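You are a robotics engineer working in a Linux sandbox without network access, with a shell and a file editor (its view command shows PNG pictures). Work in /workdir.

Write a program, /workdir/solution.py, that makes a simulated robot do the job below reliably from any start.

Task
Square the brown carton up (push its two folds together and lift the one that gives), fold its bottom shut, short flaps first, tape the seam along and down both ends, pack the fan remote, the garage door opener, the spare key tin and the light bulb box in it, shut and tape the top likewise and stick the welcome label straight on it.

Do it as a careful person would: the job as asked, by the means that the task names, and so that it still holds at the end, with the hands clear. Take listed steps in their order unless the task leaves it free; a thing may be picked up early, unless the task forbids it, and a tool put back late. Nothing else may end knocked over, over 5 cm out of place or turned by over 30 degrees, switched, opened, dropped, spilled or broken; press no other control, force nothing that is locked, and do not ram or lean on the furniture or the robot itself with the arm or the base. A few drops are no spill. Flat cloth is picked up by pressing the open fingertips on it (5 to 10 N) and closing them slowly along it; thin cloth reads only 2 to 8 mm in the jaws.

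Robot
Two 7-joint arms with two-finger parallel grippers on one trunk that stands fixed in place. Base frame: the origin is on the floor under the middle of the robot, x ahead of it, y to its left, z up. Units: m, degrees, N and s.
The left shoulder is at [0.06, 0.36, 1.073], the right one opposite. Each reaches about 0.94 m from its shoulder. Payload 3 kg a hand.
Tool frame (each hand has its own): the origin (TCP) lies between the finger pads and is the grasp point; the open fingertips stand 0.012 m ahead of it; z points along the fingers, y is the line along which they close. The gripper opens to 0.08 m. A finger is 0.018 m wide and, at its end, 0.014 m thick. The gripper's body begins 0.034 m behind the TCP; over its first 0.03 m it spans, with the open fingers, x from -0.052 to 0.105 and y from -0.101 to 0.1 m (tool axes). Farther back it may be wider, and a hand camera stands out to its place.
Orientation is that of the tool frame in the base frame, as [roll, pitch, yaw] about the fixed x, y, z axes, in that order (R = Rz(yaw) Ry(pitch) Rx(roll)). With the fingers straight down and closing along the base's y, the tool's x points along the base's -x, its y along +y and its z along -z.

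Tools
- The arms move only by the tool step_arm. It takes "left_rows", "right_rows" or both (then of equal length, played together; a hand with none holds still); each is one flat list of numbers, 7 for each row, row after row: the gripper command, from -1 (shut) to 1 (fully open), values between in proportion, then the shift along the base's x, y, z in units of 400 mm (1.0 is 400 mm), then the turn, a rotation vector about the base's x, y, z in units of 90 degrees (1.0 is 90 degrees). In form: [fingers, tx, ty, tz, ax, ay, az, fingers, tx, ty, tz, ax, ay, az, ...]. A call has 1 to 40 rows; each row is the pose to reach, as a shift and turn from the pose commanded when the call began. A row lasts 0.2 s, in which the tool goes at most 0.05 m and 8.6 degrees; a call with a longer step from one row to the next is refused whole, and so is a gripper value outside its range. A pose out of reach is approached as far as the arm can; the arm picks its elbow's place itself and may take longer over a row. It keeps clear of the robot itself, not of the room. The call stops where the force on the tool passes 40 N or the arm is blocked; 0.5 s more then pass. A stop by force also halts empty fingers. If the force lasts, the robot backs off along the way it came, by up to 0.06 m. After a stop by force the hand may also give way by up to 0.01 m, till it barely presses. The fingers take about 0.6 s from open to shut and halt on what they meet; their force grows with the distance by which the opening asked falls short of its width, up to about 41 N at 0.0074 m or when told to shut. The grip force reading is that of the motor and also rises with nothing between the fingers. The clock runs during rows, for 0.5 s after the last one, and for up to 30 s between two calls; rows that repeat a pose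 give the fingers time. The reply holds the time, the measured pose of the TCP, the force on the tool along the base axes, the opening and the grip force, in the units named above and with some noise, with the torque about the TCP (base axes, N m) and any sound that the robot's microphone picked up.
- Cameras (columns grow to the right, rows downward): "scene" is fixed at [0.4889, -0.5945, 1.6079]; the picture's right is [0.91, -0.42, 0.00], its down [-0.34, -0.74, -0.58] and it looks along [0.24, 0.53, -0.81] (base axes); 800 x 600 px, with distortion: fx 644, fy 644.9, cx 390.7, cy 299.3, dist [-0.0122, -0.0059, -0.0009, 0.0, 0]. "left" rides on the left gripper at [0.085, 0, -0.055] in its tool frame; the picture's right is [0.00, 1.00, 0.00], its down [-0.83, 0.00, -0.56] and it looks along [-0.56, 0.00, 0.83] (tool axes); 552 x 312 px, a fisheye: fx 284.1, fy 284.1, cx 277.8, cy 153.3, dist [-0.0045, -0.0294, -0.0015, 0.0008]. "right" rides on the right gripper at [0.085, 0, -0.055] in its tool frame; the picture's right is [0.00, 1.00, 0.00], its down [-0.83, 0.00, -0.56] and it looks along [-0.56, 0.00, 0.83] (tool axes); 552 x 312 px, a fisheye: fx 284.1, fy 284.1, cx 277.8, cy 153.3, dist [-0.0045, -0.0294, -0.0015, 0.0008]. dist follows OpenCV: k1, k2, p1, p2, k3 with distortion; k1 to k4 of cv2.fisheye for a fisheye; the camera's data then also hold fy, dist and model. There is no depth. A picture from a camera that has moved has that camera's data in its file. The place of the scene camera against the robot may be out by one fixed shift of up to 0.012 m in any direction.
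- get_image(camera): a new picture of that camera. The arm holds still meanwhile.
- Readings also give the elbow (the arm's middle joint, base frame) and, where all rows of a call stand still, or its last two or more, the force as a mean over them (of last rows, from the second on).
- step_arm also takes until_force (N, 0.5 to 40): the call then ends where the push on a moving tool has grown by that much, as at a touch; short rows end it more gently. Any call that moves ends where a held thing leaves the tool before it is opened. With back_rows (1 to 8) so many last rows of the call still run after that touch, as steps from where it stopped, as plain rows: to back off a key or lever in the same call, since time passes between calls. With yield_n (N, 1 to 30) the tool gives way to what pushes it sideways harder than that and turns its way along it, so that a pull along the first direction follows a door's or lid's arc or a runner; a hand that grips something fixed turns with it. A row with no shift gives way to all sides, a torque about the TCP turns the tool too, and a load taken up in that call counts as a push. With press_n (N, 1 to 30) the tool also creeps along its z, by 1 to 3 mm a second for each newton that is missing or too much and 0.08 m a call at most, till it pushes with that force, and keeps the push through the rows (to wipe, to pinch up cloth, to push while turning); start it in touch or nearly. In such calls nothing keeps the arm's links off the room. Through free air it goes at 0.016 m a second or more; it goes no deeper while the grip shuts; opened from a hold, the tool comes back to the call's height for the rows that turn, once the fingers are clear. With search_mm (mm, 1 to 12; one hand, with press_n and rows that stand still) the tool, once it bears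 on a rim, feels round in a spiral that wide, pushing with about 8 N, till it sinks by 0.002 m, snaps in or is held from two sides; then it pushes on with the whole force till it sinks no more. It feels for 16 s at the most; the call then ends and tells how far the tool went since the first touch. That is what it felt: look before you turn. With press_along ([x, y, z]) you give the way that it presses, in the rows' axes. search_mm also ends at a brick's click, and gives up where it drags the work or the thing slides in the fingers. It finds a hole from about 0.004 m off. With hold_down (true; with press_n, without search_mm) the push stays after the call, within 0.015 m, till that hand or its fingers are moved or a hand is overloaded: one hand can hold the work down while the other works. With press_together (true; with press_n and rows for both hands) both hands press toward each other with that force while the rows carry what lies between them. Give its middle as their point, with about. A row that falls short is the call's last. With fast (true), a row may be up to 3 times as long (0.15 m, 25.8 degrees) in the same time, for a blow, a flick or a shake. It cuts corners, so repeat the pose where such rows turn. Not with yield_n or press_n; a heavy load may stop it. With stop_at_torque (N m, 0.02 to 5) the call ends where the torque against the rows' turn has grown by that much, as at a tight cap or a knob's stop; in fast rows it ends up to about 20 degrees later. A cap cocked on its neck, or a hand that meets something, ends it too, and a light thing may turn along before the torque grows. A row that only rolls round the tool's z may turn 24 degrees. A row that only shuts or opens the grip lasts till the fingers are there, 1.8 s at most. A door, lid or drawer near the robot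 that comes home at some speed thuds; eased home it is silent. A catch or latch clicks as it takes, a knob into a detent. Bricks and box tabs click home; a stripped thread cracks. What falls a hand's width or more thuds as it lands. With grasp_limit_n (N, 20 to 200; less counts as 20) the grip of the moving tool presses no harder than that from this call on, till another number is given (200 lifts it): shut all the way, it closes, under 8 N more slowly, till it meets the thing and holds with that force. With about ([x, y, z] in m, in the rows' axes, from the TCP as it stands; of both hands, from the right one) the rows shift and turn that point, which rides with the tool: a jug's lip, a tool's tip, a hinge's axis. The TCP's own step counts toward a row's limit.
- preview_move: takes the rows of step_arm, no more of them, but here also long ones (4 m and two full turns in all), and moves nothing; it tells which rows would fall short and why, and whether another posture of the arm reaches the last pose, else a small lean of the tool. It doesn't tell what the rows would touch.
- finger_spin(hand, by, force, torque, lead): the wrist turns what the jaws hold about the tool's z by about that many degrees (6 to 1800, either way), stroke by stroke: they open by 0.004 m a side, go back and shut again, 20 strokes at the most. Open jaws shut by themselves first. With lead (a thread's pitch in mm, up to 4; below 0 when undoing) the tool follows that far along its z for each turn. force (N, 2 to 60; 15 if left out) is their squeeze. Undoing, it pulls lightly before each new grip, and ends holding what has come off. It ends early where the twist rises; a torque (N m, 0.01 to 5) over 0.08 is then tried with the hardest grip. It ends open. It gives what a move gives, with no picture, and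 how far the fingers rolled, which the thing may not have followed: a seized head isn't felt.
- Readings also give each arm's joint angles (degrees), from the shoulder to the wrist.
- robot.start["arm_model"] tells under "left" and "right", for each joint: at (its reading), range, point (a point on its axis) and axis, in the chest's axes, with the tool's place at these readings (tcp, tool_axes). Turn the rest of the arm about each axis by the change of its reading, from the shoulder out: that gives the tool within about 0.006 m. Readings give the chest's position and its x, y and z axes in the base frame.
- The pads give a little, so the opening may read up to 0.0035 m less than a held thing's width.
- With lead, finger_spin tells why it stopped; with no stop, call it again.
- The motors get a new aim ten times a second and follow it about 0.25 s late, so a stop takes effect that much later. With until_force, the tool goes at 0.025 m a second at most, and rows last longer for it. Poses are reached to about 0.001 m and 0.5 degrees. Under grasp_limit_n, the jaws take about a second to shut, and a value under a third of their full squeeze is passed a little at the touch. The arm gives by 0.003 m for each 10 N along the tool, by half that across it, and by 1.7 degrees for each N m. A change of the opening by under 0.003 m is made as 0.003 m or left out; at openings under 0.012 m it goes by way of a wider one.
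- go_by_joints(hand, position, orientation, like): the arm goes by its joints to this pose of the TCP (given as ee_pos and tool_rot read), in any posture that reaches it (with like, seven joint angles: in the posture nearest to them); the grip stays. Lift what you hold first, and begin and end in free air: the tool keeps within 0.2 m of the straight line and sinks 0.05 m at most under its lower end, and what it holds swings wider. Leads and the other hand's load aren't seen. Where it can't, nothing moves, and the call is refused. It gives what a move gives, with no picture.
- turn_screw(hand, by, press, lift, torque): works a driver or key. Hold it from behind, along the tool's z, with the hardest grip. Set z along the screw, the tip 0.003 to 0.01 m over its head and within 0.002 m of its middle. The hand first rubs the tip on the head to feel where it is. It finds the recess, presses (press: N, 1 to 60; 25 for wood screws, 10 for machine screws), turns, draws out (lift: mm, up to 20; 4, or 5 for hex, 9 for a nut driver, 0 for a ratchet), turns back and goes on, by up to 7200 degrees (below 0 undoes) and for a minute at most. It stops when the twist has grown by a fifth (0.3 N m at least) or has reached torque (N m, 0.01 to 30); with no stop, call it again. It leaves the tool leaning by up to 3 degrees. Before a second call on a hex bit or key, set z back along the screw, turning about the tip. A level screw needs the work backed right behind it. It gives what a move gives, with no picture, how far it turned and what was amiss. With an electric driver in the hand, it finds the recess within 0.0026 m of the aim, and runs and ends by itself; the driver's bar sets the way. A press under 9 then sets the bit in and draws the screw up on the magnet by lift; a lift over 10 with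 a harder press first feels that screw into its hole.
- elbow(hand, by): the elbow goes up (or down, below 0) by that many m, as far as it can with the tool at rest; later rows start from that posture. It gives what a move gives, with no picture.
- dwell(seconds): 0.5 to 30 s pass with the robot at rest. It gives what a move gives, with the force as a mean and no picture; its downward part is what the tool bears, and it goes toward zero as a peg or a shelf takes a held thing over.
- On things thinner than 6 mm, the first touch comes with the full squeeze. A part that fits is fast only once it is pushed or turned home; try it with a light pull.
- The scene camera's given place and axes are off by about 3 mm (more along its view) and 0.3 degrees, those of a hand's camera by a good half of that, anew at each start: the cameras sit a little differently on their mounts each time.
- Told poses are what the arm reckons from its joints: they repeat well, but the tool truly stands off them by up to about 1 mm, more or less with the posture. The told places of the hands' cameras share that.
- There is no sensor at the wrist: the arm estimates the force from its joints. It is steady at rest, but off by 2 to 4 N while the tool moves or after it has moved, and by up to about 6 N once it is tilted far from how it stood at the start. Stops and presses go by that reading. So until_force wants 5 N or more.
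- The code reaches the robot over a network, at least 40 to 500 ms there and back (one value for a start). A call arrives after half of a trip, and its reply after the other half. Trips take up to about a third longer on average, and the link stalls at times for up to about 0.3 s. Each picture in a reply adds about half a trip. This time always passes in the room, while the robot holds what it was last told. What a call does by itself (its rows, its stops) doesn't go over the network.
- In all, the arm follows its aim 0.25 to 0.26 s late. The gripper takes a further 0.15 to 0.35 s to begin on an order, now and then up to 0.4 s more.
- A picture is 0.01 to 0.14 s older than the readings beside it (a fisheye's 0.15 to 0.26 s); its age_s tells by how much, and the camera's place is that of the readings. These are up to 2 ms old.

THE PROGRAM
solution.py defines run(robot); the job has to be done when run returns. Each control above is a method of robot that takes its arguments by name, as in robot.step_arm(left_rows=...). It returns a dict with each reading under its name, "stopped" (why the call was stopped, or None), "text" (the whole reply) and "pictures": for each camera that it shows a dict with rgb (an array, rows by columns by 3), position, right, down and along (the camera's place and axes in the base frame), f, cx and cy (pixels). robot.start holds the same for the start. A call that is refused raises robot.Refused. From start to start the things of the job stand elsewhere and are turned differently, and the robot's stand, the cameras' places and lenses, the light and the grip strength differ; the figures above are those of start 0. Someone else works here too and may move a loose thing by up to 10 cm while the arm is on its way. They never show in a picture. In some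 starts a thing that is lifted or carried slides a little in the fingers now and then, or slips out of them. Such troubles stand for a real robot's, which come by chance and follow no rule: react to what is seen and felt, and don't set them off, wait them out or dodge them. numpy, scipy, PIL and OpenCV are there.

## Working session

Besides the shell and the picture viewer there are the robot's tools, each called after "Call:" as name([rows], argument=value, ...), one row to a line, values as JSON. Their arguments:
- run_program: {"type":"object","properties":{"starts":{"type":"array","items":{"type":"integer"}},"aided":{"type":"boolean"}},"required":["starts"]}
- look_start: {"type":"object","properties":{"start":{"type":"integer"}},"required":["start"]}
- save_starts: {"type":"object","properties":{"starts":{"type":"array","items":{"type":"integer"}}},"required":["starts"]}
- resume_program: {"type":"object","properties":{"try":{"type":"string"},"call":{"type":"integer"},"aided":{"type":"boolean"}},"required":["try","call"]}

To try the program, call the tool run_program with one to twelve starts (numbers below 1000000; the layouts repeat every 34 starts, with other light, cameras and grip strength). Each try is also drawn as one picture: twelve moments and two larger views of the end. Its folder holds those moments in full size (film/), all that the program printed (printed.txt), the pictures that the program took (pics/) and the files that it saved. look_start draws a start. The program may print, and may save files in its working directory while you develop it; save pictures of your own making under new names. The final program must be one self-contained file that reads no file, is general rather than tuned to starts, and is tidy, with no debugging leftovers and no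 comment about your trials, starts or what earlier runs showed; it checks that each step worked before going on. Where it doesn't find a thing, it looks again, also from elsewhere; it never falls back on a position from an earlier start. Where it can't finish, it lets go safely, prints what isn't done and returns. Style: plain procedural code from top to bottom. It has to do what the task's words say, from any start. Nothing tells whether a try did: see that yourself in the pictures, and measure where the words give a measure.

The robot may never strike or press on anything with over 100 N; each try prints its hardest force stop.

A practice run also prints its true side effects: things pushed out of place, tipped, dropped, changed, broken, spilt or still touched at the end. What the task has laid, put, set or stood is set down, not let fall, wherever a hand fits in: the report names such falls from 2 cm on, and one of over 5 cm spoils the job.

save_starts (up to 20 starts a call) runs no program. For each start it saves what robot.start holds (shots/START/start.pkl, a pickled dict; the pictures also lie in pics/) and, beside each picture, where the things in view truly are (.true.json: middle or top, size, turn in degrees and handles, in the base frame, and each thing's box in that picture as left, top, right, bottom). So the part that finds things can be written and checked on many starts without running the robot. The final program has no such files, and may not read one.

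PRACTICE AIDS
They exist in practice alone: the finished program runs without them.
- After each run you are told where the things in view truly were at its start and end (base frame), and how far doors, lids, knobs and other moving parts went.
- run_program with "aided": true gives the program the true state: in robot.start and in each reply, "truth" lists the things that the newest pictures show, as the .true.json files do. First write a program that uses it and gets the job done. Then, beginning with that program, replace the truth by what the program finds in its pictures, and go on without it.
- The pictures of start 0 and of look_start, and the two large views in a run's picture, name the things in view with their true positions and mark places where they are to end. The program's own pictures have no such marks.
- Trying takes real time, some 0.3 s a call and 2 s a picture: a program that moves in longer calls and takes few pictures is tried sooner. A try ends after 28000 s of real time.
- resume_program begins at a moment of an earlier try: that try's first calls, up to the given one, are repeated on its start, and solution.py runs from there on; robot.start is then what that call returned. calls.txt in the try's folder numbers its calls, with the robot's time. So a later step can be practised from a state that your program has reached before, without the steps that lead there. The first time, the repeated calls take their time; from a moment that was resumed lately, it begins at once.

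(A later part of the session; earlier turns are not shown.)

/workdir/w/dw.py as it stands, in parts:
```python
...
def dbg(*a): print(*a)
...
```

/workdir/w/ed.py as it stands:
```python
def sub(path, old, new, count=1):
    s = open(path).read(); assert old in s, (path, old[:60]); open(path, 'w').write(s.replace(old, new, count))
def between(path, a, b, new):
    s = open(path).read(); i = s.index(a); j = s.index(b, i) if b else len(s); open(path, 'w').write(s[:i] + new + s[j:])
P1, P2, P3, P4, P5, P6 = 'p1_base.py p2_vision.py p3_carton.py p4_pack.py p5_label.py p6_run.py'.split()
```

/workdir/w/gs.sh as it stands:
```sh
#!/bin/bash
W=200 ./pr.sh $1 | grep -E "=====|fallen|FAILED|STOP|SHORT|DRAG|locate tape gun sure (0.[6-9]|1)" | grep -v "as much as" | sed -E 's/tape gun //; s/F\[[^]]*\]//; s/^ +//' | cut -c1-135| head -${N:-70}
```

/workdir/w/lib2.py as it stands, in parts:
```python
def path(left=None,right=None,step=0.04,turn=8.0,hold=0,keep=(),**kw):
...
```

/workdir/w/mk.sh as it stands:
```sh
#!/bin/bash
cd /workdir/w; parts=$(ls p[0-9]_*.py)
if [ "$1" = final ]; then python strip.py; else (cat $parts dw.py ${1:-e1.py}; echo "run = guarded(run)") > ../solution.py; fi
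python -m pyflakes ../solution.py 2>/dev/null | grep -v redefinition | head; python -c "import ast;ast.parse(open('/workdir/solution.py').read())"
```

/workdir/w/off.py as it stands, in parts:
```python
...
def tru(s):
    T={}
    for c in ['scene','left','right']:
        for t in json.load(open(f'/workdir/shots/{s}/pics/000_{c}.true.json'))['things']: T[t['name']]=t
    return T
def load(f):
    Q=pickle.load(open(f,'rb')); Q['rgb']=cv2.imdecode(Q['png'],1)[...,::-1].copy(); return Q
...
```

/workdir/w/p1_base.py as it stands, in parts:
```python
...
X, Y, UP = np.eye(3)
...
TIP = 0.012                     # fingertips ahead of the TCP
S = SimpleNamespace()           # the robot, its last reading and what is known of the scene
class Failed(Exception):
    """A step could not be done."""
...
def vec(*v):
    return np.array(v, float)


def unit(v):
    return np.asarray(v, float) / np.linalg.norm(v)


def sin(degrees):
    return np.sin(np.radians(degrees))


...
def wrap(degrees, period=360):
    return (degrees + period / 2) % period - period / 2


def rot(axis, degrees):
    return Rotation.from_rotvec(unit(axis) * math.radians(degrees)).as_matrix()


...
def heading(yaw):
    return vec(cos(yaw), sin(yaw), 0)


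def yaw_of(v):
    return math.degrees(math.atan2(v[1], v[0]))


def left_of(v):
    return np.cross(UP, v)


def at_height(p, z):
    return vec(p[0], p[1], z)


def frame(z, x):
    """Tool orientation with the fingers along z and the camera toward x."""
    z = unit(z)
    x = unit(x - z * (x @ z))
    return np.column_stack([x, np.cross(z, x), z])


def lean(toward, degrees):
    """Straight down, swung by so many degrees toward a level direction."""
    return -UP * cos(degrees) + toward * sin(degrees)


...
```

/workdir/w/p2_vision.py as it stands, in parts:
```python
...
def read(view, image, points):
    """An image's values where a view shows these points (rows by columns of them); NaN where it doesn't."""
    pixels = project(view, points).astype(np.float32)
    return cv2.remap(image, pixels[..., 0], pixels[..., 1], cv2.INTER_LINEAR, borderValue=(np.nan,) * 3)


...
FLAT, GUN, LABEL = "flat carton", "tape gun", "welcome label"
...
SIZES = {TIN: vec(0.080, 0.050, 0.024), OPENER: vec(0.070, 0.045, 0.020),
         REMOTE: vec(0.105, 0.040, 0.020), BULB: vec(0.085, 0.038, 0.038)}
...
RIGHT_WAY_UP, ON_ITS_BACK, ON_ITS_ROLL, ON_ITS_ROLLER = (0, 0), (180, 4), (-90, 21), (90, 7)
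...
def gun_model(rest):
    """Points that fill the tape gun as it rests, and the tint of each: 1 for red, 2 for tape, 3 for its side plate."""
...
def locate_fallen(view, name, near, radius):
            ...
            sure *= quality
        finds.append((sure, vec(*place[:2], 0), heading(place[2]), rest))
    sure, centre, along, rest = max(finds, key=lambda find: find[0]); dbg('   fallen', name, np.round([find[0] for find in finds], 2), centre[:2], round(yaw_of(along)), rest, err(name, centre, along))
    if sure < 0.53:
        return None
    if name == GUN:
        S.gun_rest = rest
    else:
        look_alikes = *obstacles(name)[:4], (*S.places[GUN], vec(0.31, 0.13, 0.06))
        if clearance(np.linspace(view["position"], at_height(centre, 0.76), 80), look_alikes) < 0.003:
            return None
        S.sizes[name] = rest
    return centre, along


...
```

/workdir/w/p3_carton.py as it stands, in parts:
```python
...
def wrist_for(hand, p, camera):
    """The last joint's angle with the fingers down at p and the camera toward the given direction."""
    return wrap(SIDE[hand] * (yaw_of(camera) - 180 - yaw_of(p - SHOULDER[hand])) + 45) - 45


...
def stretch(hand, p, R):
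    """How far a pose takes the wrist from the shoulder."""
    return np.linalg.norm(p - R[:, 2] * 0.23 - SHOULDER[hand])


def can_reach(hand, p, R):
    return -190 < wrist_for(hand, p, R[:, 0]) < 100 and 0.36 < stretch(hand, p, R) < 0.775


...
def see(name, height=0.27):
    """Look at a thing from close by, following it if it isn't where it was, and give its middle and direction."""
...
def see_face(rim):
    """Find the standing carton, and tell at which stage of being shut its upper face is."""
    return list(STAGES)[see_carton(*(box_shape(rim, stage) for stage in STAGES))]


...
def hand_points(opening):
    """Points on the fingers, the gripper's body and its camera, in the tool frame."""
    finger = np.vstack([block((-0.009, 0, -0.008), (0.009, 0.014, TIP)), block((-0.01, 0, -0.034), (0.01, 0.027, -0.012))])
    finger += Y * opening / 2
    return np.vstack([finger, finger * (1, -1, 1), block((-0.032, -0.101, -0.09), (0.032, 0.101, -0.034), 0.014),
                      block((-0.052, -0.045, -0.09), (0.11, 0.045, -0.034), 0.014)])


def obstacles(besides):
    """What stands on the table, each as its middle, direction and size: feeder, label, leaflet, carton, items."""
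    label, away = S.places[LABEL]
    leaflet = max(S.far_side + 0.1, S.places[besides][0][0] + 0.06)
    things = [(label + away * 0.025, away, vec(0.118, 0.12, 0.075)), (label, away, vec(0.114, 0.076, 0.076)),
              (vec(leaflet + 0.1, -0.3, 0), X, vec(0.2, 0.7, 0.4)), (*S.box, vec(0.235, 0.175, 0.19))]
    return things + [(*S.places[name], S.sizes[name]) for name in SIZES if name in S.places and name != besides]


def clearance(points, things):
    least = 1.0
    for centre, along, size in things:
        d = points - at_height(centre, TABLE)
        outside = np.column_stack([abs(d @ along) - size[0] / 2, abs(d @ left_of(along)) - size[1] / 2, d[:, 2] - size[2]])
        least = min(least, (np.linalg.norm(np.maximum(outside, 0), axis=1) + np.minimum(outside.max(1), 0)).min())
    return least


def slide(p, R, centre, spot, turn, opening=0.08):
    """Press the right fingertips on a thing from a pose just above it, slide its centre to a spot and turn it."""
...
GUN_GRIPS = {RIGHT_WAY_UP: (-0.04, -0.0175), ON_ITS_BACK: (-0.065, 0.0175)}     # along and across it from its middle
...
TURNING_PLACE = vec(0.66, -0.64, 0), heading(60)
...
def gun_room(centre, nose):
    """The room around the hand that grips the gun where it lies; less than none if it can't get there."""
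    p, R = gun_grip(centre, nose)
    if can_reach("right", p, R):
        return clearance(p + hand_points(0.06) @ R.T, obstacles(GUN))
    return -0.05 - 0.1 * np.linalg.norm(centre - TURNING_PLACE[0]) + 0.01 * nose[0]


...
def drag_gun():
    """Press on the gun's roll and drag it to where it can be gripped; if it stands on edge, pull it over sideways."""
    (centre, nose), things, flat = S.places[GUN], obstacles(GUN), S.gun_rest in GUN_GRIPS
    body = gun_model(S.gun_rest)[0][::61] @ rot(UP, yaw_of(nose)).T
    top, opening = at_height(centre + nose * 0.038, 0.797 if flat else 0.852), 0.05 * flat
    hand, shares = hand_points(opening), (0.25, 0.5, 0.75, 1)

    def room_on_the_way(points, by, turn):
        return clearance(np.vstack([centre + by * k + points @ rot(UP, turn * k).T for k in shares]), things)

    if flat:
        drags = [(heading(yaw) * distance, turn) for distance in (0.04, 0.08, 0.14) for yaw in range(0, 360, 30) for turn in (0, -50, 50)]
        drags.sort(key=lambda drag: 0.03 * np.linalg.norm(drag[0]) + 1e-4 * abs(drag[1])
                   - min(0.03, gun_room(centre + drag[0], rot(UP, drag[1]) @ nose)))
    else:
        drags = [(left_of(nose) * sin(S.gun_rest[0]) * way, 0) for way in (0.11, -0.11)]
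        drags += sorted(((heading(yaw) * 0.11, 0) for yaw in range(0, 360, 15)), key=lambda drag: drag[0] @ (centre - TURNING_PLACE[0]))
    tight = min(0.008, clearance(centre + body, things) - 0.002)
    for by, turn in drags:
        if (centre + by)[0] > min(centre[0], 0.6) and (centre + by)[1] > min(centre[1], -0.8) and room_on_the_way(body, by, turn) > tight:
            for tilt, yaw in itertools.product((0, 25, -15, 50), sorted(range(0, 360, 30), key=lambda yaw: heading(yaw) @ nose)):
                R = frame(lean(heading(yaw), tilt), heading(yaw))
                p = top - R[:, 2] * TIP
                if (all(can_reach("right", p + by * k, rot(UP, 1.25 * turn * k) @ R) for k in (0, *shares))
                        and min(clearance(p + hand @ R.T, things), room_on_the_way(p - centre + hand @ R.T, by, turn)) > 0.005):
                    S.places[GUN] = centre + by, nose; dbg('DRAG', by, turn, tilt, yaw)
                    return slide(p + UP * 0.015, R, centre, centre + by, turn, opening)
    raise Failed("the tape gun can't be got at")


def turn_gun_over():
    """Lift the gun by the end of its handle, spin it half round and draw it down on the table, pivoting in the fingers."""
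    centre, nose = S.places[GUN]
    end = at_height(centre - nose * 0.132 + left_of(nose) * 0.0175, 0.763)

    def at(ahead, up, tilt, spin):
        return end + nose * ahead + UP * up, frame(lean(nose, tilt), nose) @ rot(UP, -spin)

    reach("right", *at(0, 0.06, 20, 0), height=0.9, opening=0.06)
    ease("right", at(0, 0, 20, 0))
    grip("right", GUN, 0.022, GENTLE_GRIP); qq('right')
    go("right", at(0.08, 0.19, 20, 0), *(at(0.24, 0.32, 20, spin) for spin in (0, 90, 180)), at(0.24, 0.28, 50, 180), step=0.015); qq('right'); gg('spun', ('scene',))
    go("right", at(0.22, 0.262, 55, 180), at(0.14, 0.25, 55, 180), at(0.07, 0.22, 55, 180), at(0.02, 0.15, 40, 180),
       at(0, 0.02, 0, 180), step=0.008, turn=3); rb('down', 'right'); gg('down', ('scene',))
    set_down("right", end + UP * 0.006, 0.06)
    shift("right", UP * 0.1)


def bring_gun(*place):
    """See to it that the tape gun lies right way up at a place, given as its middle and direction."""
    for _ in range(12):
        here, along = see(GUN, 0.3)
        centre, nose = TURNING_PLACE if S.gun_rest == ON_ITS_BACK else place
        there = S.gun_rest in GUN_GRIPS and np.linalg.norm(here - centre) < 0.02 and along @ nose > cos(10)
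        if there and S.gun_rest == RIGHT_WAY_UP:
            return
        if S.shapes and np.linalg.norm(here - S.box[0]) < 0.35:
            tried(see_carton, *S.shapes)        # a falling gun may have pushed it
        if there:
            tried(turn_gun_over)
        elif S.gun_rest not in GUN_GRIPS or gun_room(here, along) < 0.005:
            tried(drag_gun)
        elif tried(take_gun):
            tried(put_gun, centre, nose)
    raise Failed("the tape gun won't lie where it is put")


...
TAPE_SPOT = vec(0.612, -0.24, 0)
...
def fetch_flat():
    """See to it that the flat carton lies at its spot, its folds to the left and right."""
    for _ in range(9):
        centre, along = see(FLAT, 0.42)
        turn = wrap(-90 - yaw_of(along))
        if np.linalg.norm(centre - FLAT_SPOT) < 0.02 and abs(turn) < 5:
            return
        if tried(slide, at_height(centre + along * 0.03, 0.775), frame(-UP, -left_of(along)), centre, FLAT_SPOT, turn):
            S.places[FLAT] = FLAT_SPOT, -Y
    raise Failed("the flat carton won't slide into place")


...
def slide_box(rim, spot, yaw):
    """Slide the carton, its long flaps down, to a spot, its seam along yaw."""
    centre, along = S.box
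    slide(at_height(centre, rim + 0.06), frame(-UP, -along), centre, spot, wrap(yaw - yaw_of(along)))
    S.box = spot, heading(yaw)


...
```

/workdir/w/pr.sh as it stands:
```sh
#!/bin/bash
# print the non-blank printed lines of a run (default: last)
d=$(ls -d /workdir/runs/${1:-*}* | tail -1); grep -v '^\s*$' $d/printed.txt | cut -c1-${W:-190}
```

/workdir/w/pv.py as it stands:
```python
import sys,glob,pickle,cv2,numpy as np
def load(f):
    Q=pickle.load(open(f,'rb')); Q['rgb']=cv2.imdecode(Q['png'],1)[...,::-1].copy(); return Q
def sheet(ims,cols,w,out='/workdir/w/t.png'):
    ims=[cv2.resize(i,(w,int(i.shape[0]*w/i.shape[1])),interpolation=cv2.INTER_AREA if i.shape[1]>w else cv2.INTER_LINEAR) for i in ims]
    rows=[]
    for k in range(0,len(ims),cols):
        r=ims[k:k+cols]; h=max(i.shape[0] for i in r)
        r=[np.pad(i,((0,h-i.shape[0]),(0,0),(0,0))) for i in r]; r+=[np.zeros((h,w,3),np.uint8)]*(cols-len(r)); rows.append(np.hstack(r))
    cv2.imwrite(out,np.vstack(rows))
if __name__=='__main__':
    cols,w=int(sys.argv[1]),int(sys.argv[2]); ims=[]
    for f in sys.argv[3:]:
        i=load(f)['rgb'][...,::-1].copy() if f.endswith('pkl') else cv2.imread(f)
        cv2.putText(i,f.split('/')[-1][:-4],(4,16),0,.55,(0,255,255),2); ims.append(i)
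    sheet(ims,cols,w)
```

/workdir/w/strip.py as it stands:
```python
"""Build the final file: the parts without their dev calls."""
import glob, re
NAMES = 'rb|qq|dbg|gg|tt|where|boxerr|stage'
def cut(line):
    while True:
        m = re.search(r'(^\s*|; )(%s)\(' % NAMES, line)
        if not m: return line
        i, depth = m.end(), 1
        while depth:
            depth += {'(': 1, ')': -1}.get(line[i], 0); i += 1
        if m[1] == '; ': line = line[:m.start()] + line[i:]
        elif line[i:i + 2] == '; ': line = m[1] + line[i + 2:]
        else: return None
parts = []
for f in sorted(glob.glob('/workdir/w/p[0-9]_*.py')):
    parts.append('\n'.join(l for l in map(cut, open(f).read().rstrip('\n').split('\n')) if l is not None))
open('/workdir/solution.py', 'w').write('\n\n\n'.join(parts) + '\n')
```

Call:
resume_program(try="090_start144", call=127, aided=true)

```text
start 144: the program ran to its end; ended at 1393 s after 513 calls; force stops 1, the hardest at 40 N; side effects: none; picture: runs/104_start144/film.png
truly, at the start (base frame, m): brown carton middle [0.619, -0.122, 0.742], turned -75.0 degrees; fan remote middle [0.628, 0.153, 0.75], turned -2.0 degrees; brown carton inside top [0.576, -0.134, 0.823], turned -75.0 degrees; garage door opener middle [0.51, 0.198, 0.75], turned 69.0 degrees; spare key tin middle [0.556, 0.056, 0.752], turned -43.0 degrees; light bulb box middle [0.713, 0.216, 0.759], turned -176.0 degrees; welcome label middle [0.759, 0.098, 0.815], turned -85.0 degrees; brown carton left bottom flap middle [0.527, -0.116, 0.748], turned to 0.0 degrees (shut 90.0, open 0.0); brown carton front bottom flap middle [0.531, -0.146, 0.742], turned to 0.0 degrees (shut 90.0, open 0.0); brown carton left wall middle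 [0.611, -0.093, 0.748], turned to 2.0 degrees (shut 90.0, open 0.0); label feeder middle [0.785, 0.1, 0.777], turned -85.0 degrees; brown carton back bottom flap middle [0.573, -0.301, 0.751], turned to 0.0 degrees (shut 90.0, open 0.0); brown carton back wall middle [0.661, -0.277, 0.751], turned to 178.0 degrees (shut 90.0, open 0.0); brown carton left top flap middle [0.696, -0.07, 0.748], turned to 0.0 degrees (shut 90.0, open 0.0); brown carton right bottom flap middle [0.585, -0.329, 0.745], turned to -0.0 degrees (shut 90.0, open 0.0); brown carton front top flap middle [0.707, -0.098, 0.742], turned to 0.0 degrees (shut 90.0, open 0.0)
truly, at the end (base frame, m): brown carton middle [0.652, -0.266, 0.871], turned 35.0 degrees; fan remote middle [0.628, 0.153, 0.75], turned -2.0 degrees; brown carton inside top [0.606, -0.199, 0.916], turned 35.0 degrees; garage door opener middle [0.51, 0.198, 0.75], turned 69.0 degrees; spare key tin middle [0.556, 0.056, 0.752], turned -43.0 degrees; light bulb box middle [0.713, 0.216, 0.759], turned -176.0 degrees; welcome label middle [0.759, 0.098, 0.815], turned -85.0 degrees; brown carton back bottom flap middle [0.579, -0.15, 0.953], turned to 40.7 degrees (shut 90.0, open 0.0); brown carton left bottom flap middle [0.551, -0.239, 0.919], turned to 89.6 degrees (shut 90.0, open 0.0); brown carton front bottom flap middle [0.637, -0.244, 0.953], turned to 40.9 degrees (shut 90.0, open 0.0); brown carton left wall middle [0.516, -0.261, 0.871], turned to 87.6 degrees (shut 90.0, open 0.0); brown carton back wall middle [0.564, -0.128, 0.871], turned to 92.4 degrees (shut 90.0, open 0.0); brown carton right bottom flap middle [0.666, -0.155, 0.919], turned to 89.1 degrees (shut 90.0, open 0.0); brown carton right wall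 middle [0.7, -0.133, 0.871], turned to 87.6 degrees (shut 90.0, open 0.0); brown carton left top flap middle [0.516, -0.261, 0.784], turned to 0.0 degrees (shut 90.0, open 0.0)
truly, parts that move: brown carton left bottom flap turns from 90 (shut) to 0 (open) degrees: 0 at the start, 0 to 90.3 on the way, 89.6 at the end; brown carton front bottom flap turns from 90 (shut) to 0 (open) degrees: 0 at the start, 0 to 66.1 on the way, 40.9 at the end; brown carton left wall turns from 90 (shut) to 0 (open) degrees: 2 at the start, 2 to 92.3 on the way, 87.6 at the end; brown carton back bottom flap turns from 90 (shut) to 0 (open) degrees: 0 at the start, 0 to 66.8 on the way, 40.7 at the end; brown carton back wall turns from 90 (shut) to 0 (open) degrees: 178 at the start, 87.7 to 178 on the way, 92.4 at the end; brown carton left top flap turns from 90 (shut) to 0 (open) degrees: 0 at the start, 0 to 0 on the way, 0 at the end; brown carton right bottom flap turns from 90 (shut) to 0 (open) degrees: -0 at the start, -0 to 89.8 on the way, 89.1 at the end; brown carton front top flap turns from 90 (shut) to 0 (open) degrees: 0 at the start, 0 to 2 on the way, 0.6 at the end
 -21] [-16, -30, 0, 132, 17, 74, -79]
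FAILED Failed("the tape gun won't lie where it is put") ['run:1845', 'bring_gun:1022']
 t1393 |l [0.469, 0.03, 1.193] F[-1.7, 1.0, -0.7] w0.08 |r [0.469, -0.423, 1.193] F[-0.1, 0.5, 0.8] w0.08
  q [51, -17, -13, 123, 2, 57, -21] [-16, -30, 0, 132, 17, 74, -79]
```

```bash
cd /workdir/w; N=90 ./gs.sh 104 | grep -v "fallen.*[^ ] $" | cut -c1-120
```

```text
locate sure 0.99 [ 0.66   -0.8008] 0.1 err [2.  0.2] 0.1 z0.769 tilt 0
=====  stage creased [ 0.6002 -0.1499  0.    ] 22
=====  stage creased [ 0.6115 -0.2376  0.    ] 16
===== drop 3 0.5 t341 22
fallen [0.31 0.38 0.64 0.52] [ 0.8537 -0.3971] 180 (-90, 21) err [16.7 -3.1] -2.0 z0.813 tilt 90
fallen [0.31 0.34 0.66 0.59] [ 0.8577 -0.3971] 180 (-90, 21) err [20.7 -3.1] -2.0 z0.813 tilt 90
DRAG [-0.   -0.11  0.  ] 0 0 210
fallen [0.23 0.59 0.35 0.33] [ 0.8457 -0.4751] 168 (180, 4) err [ 0.7 -2.1] 3.0 z0.767 tilt 176
DRAG [-0.14  0.    0.  ] -50 0 210
fallen [0.25 0.59 0.25 0.35] [ 0.6977 -0.4831] 102 (180, 4) err [-0.3 -0.1] -1.0 z0.767 tilt 176
fallen [0.25 0.59 0.25 0.36] [ 0.66 -0.64] 60 (180, 4) err [0. 0.] 0.0 z0.767 tilt 176
locate sure 0.98 [ 0.6371 -0.6166] 60.1 err [ 1.1 -1.6] 0.1 z0.769 tilt 0
locate sure 0.99 [ 0.6632 -0.7995] 0.5 err [ 1.2 -0.5] 0.5 z0.769 tilt 0
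=====  stage creased [ 0.6113 -0.2385  0.    ] 16
=====  stage creased [ 0.6119 -0.2398  0.    ] 14
===== drop 3 1 t570 119
fallen [0.54 0.29 0.31 0.35] [ 0.7842 -0.2545] -150 (0, 0) err [ 3.2 -0.5] 1.0 z0.769 tilt 0
locate sure 0.96 [ 0.7822 -0.2555] -151.6 err [ 1.2 -1.5] -0.6 z0.769 tilt 0
DRAG [-0.07   -0.1212  0.    ] 0 50 90
locate sure 0.90 [ 0.7197 -0.3256] -138.0 err [ 1.7 -1.6] -0.0 z0.769 tilt 0
locate sure 0.93 [ 0.7192 -0.3242] -138.2 err [ 1.2 -0.2] -0.2 z0.769 tilt 0
DRAG [-0.07   -0.1212  0.    ] -50 0 330
locate sure 0.89 [ 0.6449 -0.4326] -152.9 err [-0.1 -0.6] 0.1 z0.769 tilt 0
DRAG [-0.0346  0.02    0.    ] -50 0 0
locate sure 0.94 [ 0.6083 -0.4029] -167.8 err [ 0.3 -0.9] 0.2 z0.769 tilt 0
DRAG [-0.   -0.08  0.  ] -50 0 0
STOP stopped in row 2 (right hand): the force on the tool passed its limit at 40 N (the readings are from after the stop
FAILED Failed('a move of the right hand ended early (stopped in row 2 (right hand): the force on the tool passed its lim
locate sure 0.86 [ 0.6078 -0.4041] -167.4 err [-0.2 -1.1] 0.6 z0.769 tilt 0
locate sure 0.95 [ 0.6079 -0.4031] -168.0 err [-0.1 -0.1] 0.0 z0.769 tilt 0
DRAG [-0.   -0.08  0.  ] -50 0 0
locate sure 0.93 [ 0.6117 -0.4711] 170.5 err [-0.3 -1.1] 0.5 z0.769 tilt 0
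locate sure 0.99 [ 0.6638 -0.8012] -0.3 err [ 2.8 -0.2] -0.3 z0.769 tilt 0
=====  stage creased [ 0.5988 -0.1818  0.    ] 24
=====  stage creased [ 0.6116 -0.2391  0.    ] 14
=====  stage creased [ 0.6113 -0.2399  0.    ] 12
===== drop 4 0.5 t864 239
fallen [0.3  0.63 0.41 0.37] [ 0.8009 -0.2999] -108 (180, 4) err [ 1.9 -0.9] -1.0 z0.767 tilt 176
fallen [0.3  0.61 0.41 0.38] [ 0.8009 -0.2999] -108 (180, 4) err [ 1.9 -0.9] -1.0 z0.767 tilt 176
DRAG [-0.07   -0.1212  0.    ] 50 0 180
fallen [0.25 0.62 0.38 0.38] [ 0.7189 -0.4291] -42 (180, 4) err [ 1.9 -0.1] 3.0 z0.767 tilt 176
DRAG [-0.   -0.08  0.  ] 0 0 150
fallen [0.26 0.62 0.37 0.37] [ 0.7189 -0.5051] -42 (180, 4) err [ 1.9 -0.1] 2.0 z0.767 tilt 176
fallen [0.25 0.59 0.25 0.36] [ 0.66  -0.644] 60 (180, 4) err [ 1. -2.] 0.0 z0.767 tilt 176
locate sure 0.98 [ 0.6363 -0.6176] 59.3 err [ 1.3 -0.6] 0.3 z0.769 tilt 0
locate sure 0.99 [ 0.6632 -0.8   ] 0.4 err [2.2 0. ] 0.4 z0.769 tilt 0
=====  stage creased [ 0.5954 -0.2017  0.    ] 27
=====  stage creased [ 0.6112 -0.2385  0.    ] 16
=====  stage creased [ 0.6114 -0.2397  0.    ] 14
===== drop 4 1 t1128 347
locate sure 0.93 [ 0.8289 -0.0325] -126.4 
locate sure 0.91 [ 0.8288 -0.032 ] -126.4 err [-1.2 -2. ] 0.6 z0.769 tilt 0
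FAILED Failed("the can't be got at") ['drag_gun:985']
fallen [0.44 0.27 0.35 0.32] [ 0.8328 -0.028 ] -126 (0, 0) err [2.8 2. ] 1.0 z0.769 tilt 0
locate sure 0.94 [ 0.8285 -0.0318] -126.3 err [-1.5 -1.8] 0.7 z0.769 tilt 0
FAILED Failed("the can't be got at") ['drag_gun:985']
fallen [0.44 0.27 0.36 0.33] [ 0.8325 -0.0278] -132 (0, 0) err [2.5 2.2] -5.0 z0.769 tilt 0
locate sure 0.95 [ 0.829  -0.0322] -126.6 err [-1.  -2.2] 0.4 z0.769 tilt 0
FAILED Failed("the can't be got at") ['drag_gun:985']
fallen [0.43 0.26 0.36 0.33] [ 0.833  -0.0282] -126 (0, 0) err [3.  1.8] 1.0 z0.769 tilt 0
locate sure 0.94 [ 0.8292 -0.0321] -126.4 err [-0.8 -2.1] 0.6 z0.769 tilt 0
FAILED Failed("the can't be got at") ['drag_gun:985']
fallen [0.43 0.27 0.35 0.33] [ 0.8332 -0.0321] -126 (0, 0) err [ 3.2 -2.1] 1.0 z0.769 tilt 0
locate sure 0.94 [ 0.8291 -0.0341] -126.6 err [-0.9 -4.1] 0.4 z0.769 tilt 0
FAILED Failed("the can't be got at") ['drag_gun:985']
fallen [0.44 0.26 0.36 0.32] [ 0.8331 -0.0301] -126 (0, 0) err [ 3.1 -0.1] 1.0 z0.769 tilt 0
locate sure 0.94 [ 0.8287 -0.0327] -126.6 err [-1.3 -2.7] 0.4 z0.769 tilt 0
FAILED Failed("the can't be got at") ['drag_gun:985']
fallen [0.45 0.26 0.37 0.33] [ 0.8327 -0.0287] -132 (0, 0) err [2.7 1.3] -5.0 z0.769 tilt 0
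locate sure 0.94 [ 0.8292 -0.0328] -126.6 err [-0.8 -2.8] 0.4 z0.769 tilt 0
FAILED Failed("the can't be got at") ['drag_gun:985']
fallen [0.44 0.27 0.36 0.32] [ 0.8332 -0.0288] -126 (0, 0) err [3.2 1.2] 1.0 z0.769 tilt 0
locate sure 0.94 [ 0.829  -0.0324] -126.6 err [-1.  -2.4] 0.4 z0.769 tilt 0
FAILED Failed("the can't be got at") ['drag_gun:985']
fallen [0.44 0.26 0.38 0.33] [ 0.837  -0.0284] -126 (0, 0) err [7.  1.6] 1.0 z0.769 tilt 0
locate sure 0.94 [ 0.8293 -0.0334] -126.7 err [-0.7 -3.4] 0.3 z0.769 tilt 0
FAILED Failed("the can't be got at") ['drag_gun:985']
fallen [0.44 0.27 0.37 0.32] [ 0.8333 -0.0294] -126 (0, 0) err [3.3 0.6] 1.0 z0.769 tilt 0
locate sure 0.95 [ 0.8287 -0.0314] -126.4 err [-1.3 -1.4] 0.6 z0.769 tilt 0
FAILED Failed("the can't be got at") ['drag_gun:985']
fallen [0.44 0.27 0.36 0.32] [ 0.8327 -0.0314] -126 (0, 0) err [ 2.7 -1.4] 1.0 z0.769 tilt 0
locate sure 0.94 [ 0.8288 -0.0329] -126.6 err [-1.2 -2.9] 0.4 z0.769 tilt 0
FAILED Failed("the can't be got at") ['drag_gun:985']
fallen [0.44 0.27 0.36 0.32] [ 0.8288 -0.0329] -132 (0, 0) err [-1.2 -2.9] -5.0 z0.769 tilt 0
locate sure 0.94 [ 0.8287 -0.0316] -126.4 err [-1.3 -1.6] 0.6 z0.769 tilt 0
FAILED Failed("the can't be got at") ['drag_gun:985']
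FAILED Failed("the won't lie where it is put") ['run:1845', 'bring_gun:1022']
```

```bash
cd /workdir/w; W=230 ./pr.sh 104 | grep -v "  pic" | grep -B4 -A5 "STOP stopped in row 2 (right hand): the force" | cut -c1-260; W=400 ./pr.sh 104 | grep "passed its lim" | tail -1 | cut -c180-400
```

```text
   locate tape gun sure 0.94 [ 0.6083 -0.4029] -167.8 err [ 0.3 -0.9] 0.2 z0.769 tilt 0
   carton [0.35 0.42 0.54 0.68 0.39]
BOX [ 0.599  -0.1819] yaw 23.7 skew 2.4 err [0.1 1.2] -0.3 true skew 2.4  bbf=40.5 bw=92.4 fbf=40.6 lbf=89.9 ltf=0 lw=87.6 rbf=89.4
DRAG [-0.   -0.08  0.  ] -50 0 0
   STOP stopped in row 2 (right hand): the force on the tool passed its limit at 40 N (the readings are from after the stop); the commanded pose is now the me
Letting go, as a move of the right hand ended early (stopped in row 2 (right hand): the force on the tool passed its limit at 40 N (the readings are from after the stop); the commanded pose is now the measured one).
FAILED Failed('a move of the right hand ended early (stopped in row 2 (right hand): the force on the tool passed its limit at 40 N (the readings are from after the stop); the commanded pose is now the measur ['drag_gun:984', 'slid
 t728 |l [0.46, 0.045, 1.192] F[-1.0, 0.4, 0.2] w0.08 |r [0.571, -0.413, 0.806] F[-0.4, 1.6, 1.2] w0.0498
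  q [46, -19, -8, 126, 4, 57, -23] [2, 23, -7, 134, 7, 23, -191]
   locate tape gun sure 0.86 [ 0.6078 -0.4041] -167.4 err [-0.2 -1.1] 0.6 z0.769 tilt 0
anded pose is now the measur ['drag_gun:984', 'slide:911', 'press:694', 'go:172', 'move:1712', 'move:165', 'need:29']
```

```bash
cd /workdir/w; cat > /tmp/e.py <<'E'
from ed import *
between(P3, "    tight = min(0.008, clearance(centre + body, things) - 0.002)\n    for by, turn in drags:", "            for tilt, yaw in itertools.product((0, 25, -15, 50)", """    for give, (by, turn) in itertools.product((0, 0.03), drags):
        firm = obstacles(GUN, give)
        tight = min(0.008, clearance(centre + body, firm) - 0.002) - give / 3
        if (centre + by)[0] > min(centre[0], 0.6) and (centre + by)[1] > min(centre[1], -0.8) and room_on_the_way(body, by, turn, firm) > tight:
""")
sub(P3, "def room_on_the_way(points, by, turn):\n        return clearance(np.vstack([centre + by * k + points @ rot(UP, turn * k).T for k in shares]), things)",
        "def room_on_the_way(points, by, turn, among=things):\n        return clearance(np.vstack([centre + by * k + points @ rot(UP, turn * k).T for k in shares]), among)")
sub(P3, '''def obstacles(besides):
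    """What stands on the table, each as its middle, direction and size: feeder, label, leaflet, carton, items."""''', '''def obstacles(besides, give=0.0):
    """What stands on the table, each as its middle, direction and size: feeder, label, leaflet, carton, items.

    give is how far the carton may be nudged.
    """''')
sub(P3, "(*S.box, vec(0.235, 0.175, 0.19))]", "(*S.box, vec(0.235 - 2 * give, 0.175 - 2 * give, 0.19))]")
sub(P3, """    slide(at_height(centre, rim + 0.06), frame(-UP, -along), centre, spot, wrap(yaw - yaw_of(along)))
""", """    turn = wrap(yaw - yaw_of(along))
    slide(at_height(centre, rim + 0.06), frame(-UP, -along), centre, spot, turn + np.clip(turn, -5, 5))     # it shears before it turns
""")
sub(P3, "    for _ in range(12):\n        here, along = see(GUN, 0.3)", "    for _ in range(16):\n        here, along = see(GUN, 0.3)")
sub(P3, "    for _ in range(9):\n        stage = see_face(rim)", "    for _ in range(14):\n        stage = see_face(rim)")
E
PYTHONPATH=. python /tmp/e.py; echo > e1.py; ./mk.sh; cat off.py | head -20
cat > s17.py <<'E'
import sys,time; sys.path.insert(0,'/workdir'); import solution as M; from solution import *
load('090_start144/state3.pkl'); print({k:v[0].round(2) for k,v in S.places.items()}, S.far_side)
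def fake(p,R,centre,spot,turn,opening): S.places[GUN]=spot, rot(UP,turn)@S.places[GUN][1]
M.slide=fake
S.box=vec(.606,-.2,0),heading(35); S.places[GUN]=vec(.829,-.032,0),heading(-126)
for _ in range(7):
    t=time.time(); r=gun_room(*S.places[GUN]); print(S.places[GUN][0].round(3), round(yaw_of(S.places[GUN][1])), round(r,3))
    if r>.005: break
    drag_gun(); print('  %.1fs'%(time.time()-t))
E
python s17.py
```

```text
import glob,json,pickle,sys,time
for f in sorted(glob.glob('/workdir/w/p[0-9]_*.py')): exec(compile(open(f).read(),f,'exec'))
np.set_printoptions(precision=4,suppress=True,linewidth=170)
def start(s): return pickle.load(open(f'/workdir/shots/{s}/start.pkl','rb'))
def tru(s):
    T={}
    for c in ['scene','left','right']:
        for t in json.load(open(f'/workdir/shots/{s}/pics/000_{c}.true.json'))['things']: T[t['name']]=t
    return T
def load(f):
    Q=pickle.load(open(f,'rb')); Q['rgb']=cv2.imdecode(Q['png'],1)[...,::-1].copy(); return Q
def sheet(ims,cols,w,out='/workdir/w/t.png'):
    ims=[cv2.resize(i,(w,int(i.shape[0]*w/i.shape[1])),interpolation=cv2.INTER_AREA if i.shape[1]>w else cv2.INTER_LINEAR) for i in ims]
    rows=[]
    for k in range(0,len(ims),cols):
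        r=ims[k:k+cols]; h=max(i.shape[0] for i in r)
        r=[np.pad(i,((0,h-i.shape[0]),(0,0),(0,0))) for i in r]; r+=[np.zeros((h,w,3),np.uint8)]*(cols-len(r)); rows.append(np.hstack(r))
    cv2.imwrite(out,np.vstack(rows))
dbg=lambda *a: None
err=lambda *a: ''
{'fan remote': array([0.63, 0.15, 0.  ]), 'garage door opener': array([0.51, 0.2 , 0.  ]), 'light bulb box': array([0.71, 0.22, 0.  ]), 'spare key tin': array([0.56, 0.06, 0.  ]), 'welcome label': array([0.76, 0.1 , 0.  ]), 'flat carton': array([ 0.6 , -0.38,  0.  ]), 'tape gun': array([ 0.66, -0.8 ,  0.  ])} 0.7586150606924262
[ 0.829 -0.032  0.   ] -126 -0.119Traceback (most recent call last):
  File "/workdir/w/s17.py", line 9, in <module>
    drag_gun(); print('  %.1fs'%(time.time()-t))
    ~~~~~~~~^^
  File "/workdir/solution.py", line 989, in drag_gun
    raise Failed("the tape gun can't be got at")
solution.Failed: the tape gun can't be got at
```

```bash
cd /workdir/w; cat > s18.py <<'E'
import sys,time; sys.path.insert(0,'/workdir'); import solution as M; from solution import *
load('090_start144/state3.pkl')
S.box=vec(.606,-.2,0),heading(35); S.places[GUN]=centre,nose=vec(.829,-.032,0),heading(-126)
body = gun_model(S.gun_rest)[0][::61] @ rot(UP, yaw_of(nose)).T
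things=obstacles(GUN,.03)
print([round(clearance(centre+body,[t]),3) for t in things])
for yaw in (210,240,270,300):
  for turn in (0,-50,50):
    print(yaw,turn,[round(clearance(np.vstack([centre+heading(yaw)*.08*k+body@rot(UP,turn*k).T for k in (.25,.5,.75,1)]),[t]),3) for t in things[:4]])
top=at_height(centre+nose*.038,.797); hand=hand_points(.05); things=obstacles(GUN)
for tilt in (0,25,50):
  for yaw in range(-60,120,30):
    R = frame(lean(heading(yaw), tilt), heading(yaw)); p=top-R[:,2]*TIP
    print(tilt,yaw,can_reach('right',p,R),round(wrist_for('right',p,R[:,0])),round(stretch('right',p,R),2),[round(clearance(p+hand@R.T,[t]),3) for t in things[:4]])
E
python s18.py | sed 's/np.float64//g'
```

```text
[(0.005), (0.038), (0.014), (0.029), (0.178), (0.32), (0.187), (0.167)]
210 0 [(-0.02), (0.007), (0.02), (-0.047)]
210 -50 [(0.015), (0.049), (-0.029), (0.012)]
210 50 [(-0.047), (-0.028), (0.03), (0.003)]
240 0 [(0.006), (0.04), (0.01), (-0.041)]
240 -50 [(0.026), (0.059), (-0.051), (0.006)]
240 50 [(-0.033), (-0.006), (0.022), (0.012)]
270 0 [(0.015), (0.05), (-0.02), (-0.011)]
270 -50 [(0.035), (0.067), (-0.089), (0.019)]
270 50 [(-0.019), (0.006), (-0.011), (0.021)]
300 0 [(0.023), (0.057), (-0.042), (0.024)]
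300 -50 [(0.038), (0.072), (-0.099), (0.03)]
300 50 [(-0.018), (0.009), (-0.051), (0.03)]
0 -60 False -98 0.8 [(0.048), (0.066), (-0.021), (0.022)]
0 -30 False -128 0.8 [(0.028), (0.038), (-0.035), (0.021)]
0 0 False -158 0.8 [(0.028), (0.036), (-0.028), (0.041)]
0 30 False -188 0.8 [(0.028), (0.035), (-0.035), (0.07)]
0 60 False -218 0.8 [(0.028), (0.029), (-0.021), (0.054)]
0 90 False 112 0.8 [(0.028), (0.03), (-0.019), (0.025)]
25 -60 False -98 0.8 [(0.025), (0.044), (-0.01), (0.024)]
25 -30 True -128 0.75 [(0.01), (0.019), (-0.01), (0.004)]
25 0 True -158 0.71 [(0.01), (0.024), (0.002), (0.009)]
25 30 True -188 0.7 [(0.032), (0.048), (-0.01), (0.032)]
25 60 False -219 0.73 [(0.055), (0.071), (-0.01), (0.018)]
25 90 False 111 0.77 [(0.073), (0.081), (-0.019), (0.002)]
50 -60 False -98 0.81 [(-0.001), (0.009), (0.002), (0.026)]
50 -30 True -128 0.71 [(-0.01), (0.004), (0.029), (-0.008)]
50 0 True -158 0.65 [(-0.002), (0.02), (0.047), (-0.013)]
50 30 True -188 0.63 [(0.031), (0.051), (0.029), (0.011)]
50 60 False -219 0.68 [(0.073), (0.088), (0.002), (-0.007)]
50 90 False 111 0.76 [(0.096), (0.118), (-0.019), (-0.014)]
```

```bash
cd /workdir/w; python - <<'E'
exec(open('off.py').read())
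import collections
C=collections.Counter()
for s in range(34):
    T=tru(s); C.update(T.keys())
print([(k,n) for k,n in C.items() if 'carton' not in k])
E
python pv.py 4 320 $(for s in 1 2 3 4 5 6 7 8; do echo ../shots/$s/pics/000_scene.png; done)
```

```text
[('fan remote', 34), ('garage door opener', 34), ('spare key tin', 34), ('light bulb box', 34), ('welcome label', 34), ('globe bulb', 20), ('label feeder', 6), ('finial nut', 9), ('center post', 7), ('red tape gun', 2)]
```

View /workdir/w/t.png

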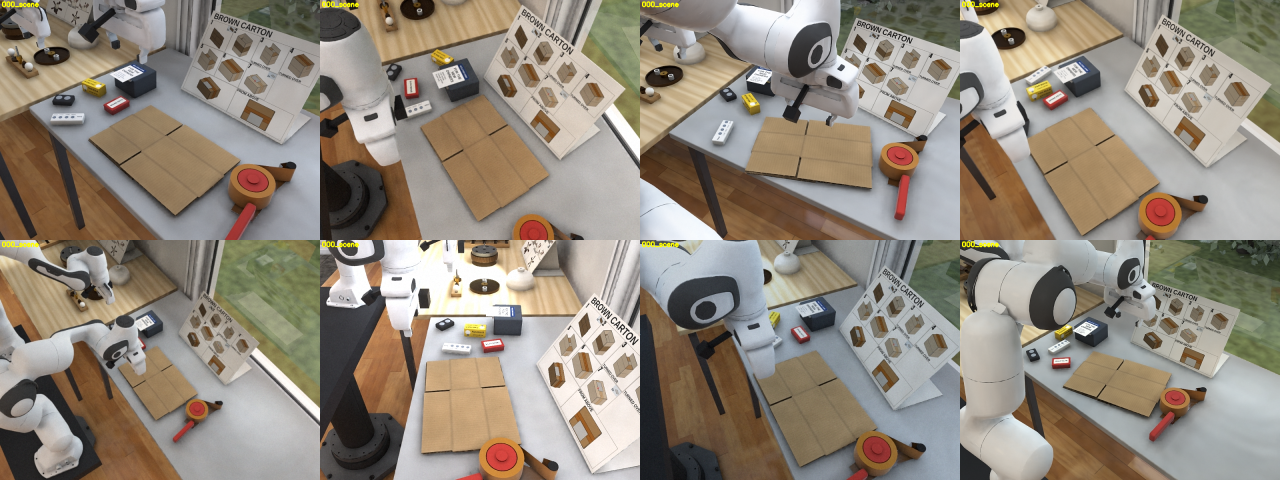

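```bash
cd /workdir/w; cat > /tmp/e.py <<'E'
from ed import *
between(P3, "def obstacles(besides", "def clearance(", '''def obstacles(besides, give=0.0):
    """What stands on the table, each as its middle, direction and size: feeder, label, carton, leaning leaflet, items.

    give is how far a dragged thing may nudge the carton or brush past the leaflet's foot.
    """
    label, away = S.places[LABEL]
    foot = max(S.far_side + 0.1, S.places[besides][0][0] + 0.06)
    things = [(label + away * 0.025, away, vec(0.118, 0.12, 0.075)), (label, away, vec(0.114, 0.076, 0.076)),
              (*S.box, vec(0.235 - 2 * give, 0.175 - 2 * give, 0.19)),
              *((vec(foot + back + 0.1, -0.3, 0), X, vec(0.2, 0.7, height)) for back, height in ((give, 0.06), (0.035, 0.4)))]
    return things + [(*S.places[name], S.sizes[name]) for name in SIZES if name in S.places and name != besides]


''')
between(P3, "    (centre, nose), things, flat = S.places[GUN]", "def turn_gun_over", '''    (centre, nose), flat = S.places[GUN], S.gun_rest in GUN_GRIPS
    body = gun_model(S.gun_rest)[0][::61] @ rot(UP, yaw_of(nose)).T
    top, opening = at_height(centre + nose * 0.038, 0.797 if flat else 0.852), 0.05 * flat
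    hand, shares, presses = hand_points(opening), (0.25, 0.5, 0.75, 1), []
    for tilt, yaw in itertools.product((0, 25, -15, 50), sorted(range(0, 360, 20), key=lambda yaw: heading(yaw) @ nose)):
        R = frame(lean(heading(yaw), tilt), heading(yaw))
        p = top - R[:, 2] * TIP
        if can_reach("right", p, R) and clearance(p + hand @ R.T, obstacles(GUN)) > 0.005:
            presses.append((p, R))
    if flat:
        drags = [(heading(yaw) * distance, turn) for distance in (0.04, 0.08, 0.14) for yaw in range(0, 360, 30) for turn in (0, -50, 50)]
        drags.sort(key=lambda drag: 0.03 * np.linalg.norm(drag[0]) + 1e-4 * abs(drag[1])
                   - min(0.03, gun_room(centre + drag[0], rot(UP, drag[1]) @ nose)))
        drags = [(by, turn) for by, turn in drags if gun_room(centre + by, rot(UP, turn) @ nose) > gun_room(centre, nose)]
    else:
        drags = [(left_of(nose) * sin(S.gun_rest[0]) * way, 0) for way in (0.11, -0.11)]
        drags += sorted(((heading(yaw) * 0.11, 0) for yaw in range(0, 360, 15)), key=lambda drag: drag[0] @ (centre - TURNING_PLACE[0]))

    def room_on_the_way(points, by, turn, give):
        return clearance(np.vstack([centre + by * k + points @ rot(UP, turn * k).T for k in shares]), obstacles(GUN, give))

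    tight = min(0.008, clearance(centre + body, obstacles(GUN)) - 0.002)
    for give, (by, turn) in itertools.product((0, 0.025, 0.05), drags):
        x, y, _ = centre + by
        if x > min(centre[0], 0.6) and y > min(centre[1], -0.8) and room_on_the_way(body, by, turn, give) > tight - give / 5:
            for p, R in presses:
                if (all(can_reach("right", p + by * k, rot(UP, 1.25 * turn * k) @ R) for k in shares)
                        and room_on_the_way(p - centre + hand @ R.T, by, turn, give) > 0.005):
                    S.places[GUN] = centre + by, nose; dbg('DRAG', by, turn, give, R[:, 2])
                    return slide(p + UP * 0.015, R, centre, centre + by, turn, opening)
    raise Failed("the tape gun can't be got at")


''')
sub(P2, "*obstacles(name)[:4]", "*obstacles(name)[:5]")
E
PYTHONPATH=. python /tmp/e.py; ./mk.sh; python s17.py
cat > s19.py <<'E'
import sys,time; sys.path.insert(0,'/workdir'); import solution as M; from solution import *
load('090_start144/state3.pkl'); M.dbg=lambda *a:None
def fake(p,R,centre,spot,turn,opening):
    S.places[GUN]=spot, rot(UP,turn*.7)@S.places[GUN][1]
    if S.gun_rest not in GUN_GRIPS: S.gun_rest=ON_ITS_BACK
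    body = gun_model(S.gun_rest)[0][::61] @ rot(UP, yaw_of(S.places[GUN][1])).T+spot
    for _ in range(20):
        if clearance(body,obstacles(GUN)[2:3])<-.004: S.box=S.box[0]+unit(S.box[0]-spot)*.005,S.box[1]
M.slide=fake
rng=np.random.default_rng(int(sys.argv[1])); n=0; res=[]
while n<int(sys.argv[2]):
    S.box=TAPE_SPOT+vec(*rng.normal(0,.015,2),0),heading(9+rng.normal(0,8)); S.gun_rest=[RIGHT_WAY_UP,ON_ITS_BACK,ON_ITS_BACK,ON_ITS_ROLL][rng.integers(4)]
    c=vec(rng.uniform(.55,.9),rng.uniform(-.8,0),0); a=heading(rng.uniform(0,360)); S.places[GUN]=c,a
    body = gun_model(S.gun_rest)[0][::61] @ rot(UP, yaw_of(a)).T+c
    th=obstacles(GUN)
    if clearance(body,th[:3]+th[5:])<-.002 or body[:,0].max()>.97 or body[:,0].min()<.43: continue
    n+=1; r0=S.gun_rest; ok=0
    try:
        for k in range(9):
            if S.gun_rest in GUN_GRIPS and gun_room(*S.places[GUN])>.005: ok=1; break
            drag_gun()
    except Failed: pass
    res.append((ok,k))
    if not ok: print('fail',c[:2].round(2),round(yaw_of(a)),r0,'after',k,S.places[GUN][0][:2].round(2),round(yaw_of(S.places[GUN][1])),round(gun_room(*S.places[GUN]),3) if S.gun_rest in GUN_GRIPS else '')
print(np.mean([r[0] for r in res]),np.bincount([r[1] for r in res if r[0]]))
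E
nproc; for i in 1 2 3 4; do timeout 500 python s19.py $i 25 > /tmp/o$i.txt & done; wait; cat /tmp/o[1-4].txt
```

```text
{'fan remote': array([0.63, 0.15, 0.  ]), 'garage door opener': array([0.51, 0.2 , 0.  ]), 'light bulb box': array([0.71, 0.22, 0.  ]), 'spare key tin': array([0.56, 0.06, 0.  ]), 'welcome label': array([0.76, 0.1 , 0.  ]), 'flat carton': array([ 0.6 , -0.38,  0.  ]), 'tape gun': array([ 0.66, -0.8 ,  0.  ])} 0.7586150606924262
[ 0.829 -0.032  0.   ] -126 -0.119
DRAG [-0.   -0.04  0.  ] 0 0.025 [ 0.3971  0.1445 -0.9063]
  0.2s
[ 0.829 -0.072  0.   ] -126 -0.115
2
fail [ 0.89 -0.03] -99 (0, 0) after 3 [ 0.82 -0.13] -64 -0.005
fail [ 0.78 -0.22] -59 (0, 0) after 0 [ 0.78 -0.22] -59 -0.07
fail [ 0.79 -0.34] 57 (-90, 21) after 0 [ 0.79 -0.34] 57 
0.88 [ 4 11  5  2]
fail [ 0.83 -0.31] 102 (-90, 21) after 0 [ 0.83 -0.31] 102 
fail [ 0.85 -0.18] -122 (-90, 21) after 2 [ 0.81 -0.23] -87 -0.093
0.92 [ 4 16  2  1]
fail [ 0.78 -0.24] 105 (-90, 21) after 0 [ 0.78 -0.24] 105 
fail [ 0.77 -0.09] 72 (0, 0) after 1 [ 0.79 -0.05] 72 -0.007
0.92 [ 5 11  7]
fail [ 0.8  -0.14] 81 (180, 4) after 0 [ 0.8  -0.14] 81 -0.073
fail [ 0.82 -0.06] 1 (-90, 21) after 1 [0.82 0.05] 1 -0.043
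0.92 [ 5 11  6  0  1]Traceback (most recent call last):
  File "/workdir/w/s17.py", line 9, in <module>
    drag_gun(); print('  %.1fs'%(time.time()-t))
    ~~~~~~~~^^
  File "/workdir/solution.py", line 994, in drag_gun
    raise Failed("the tape gun can't be got at")
solution.Failed: the tape gun can't be got at
```

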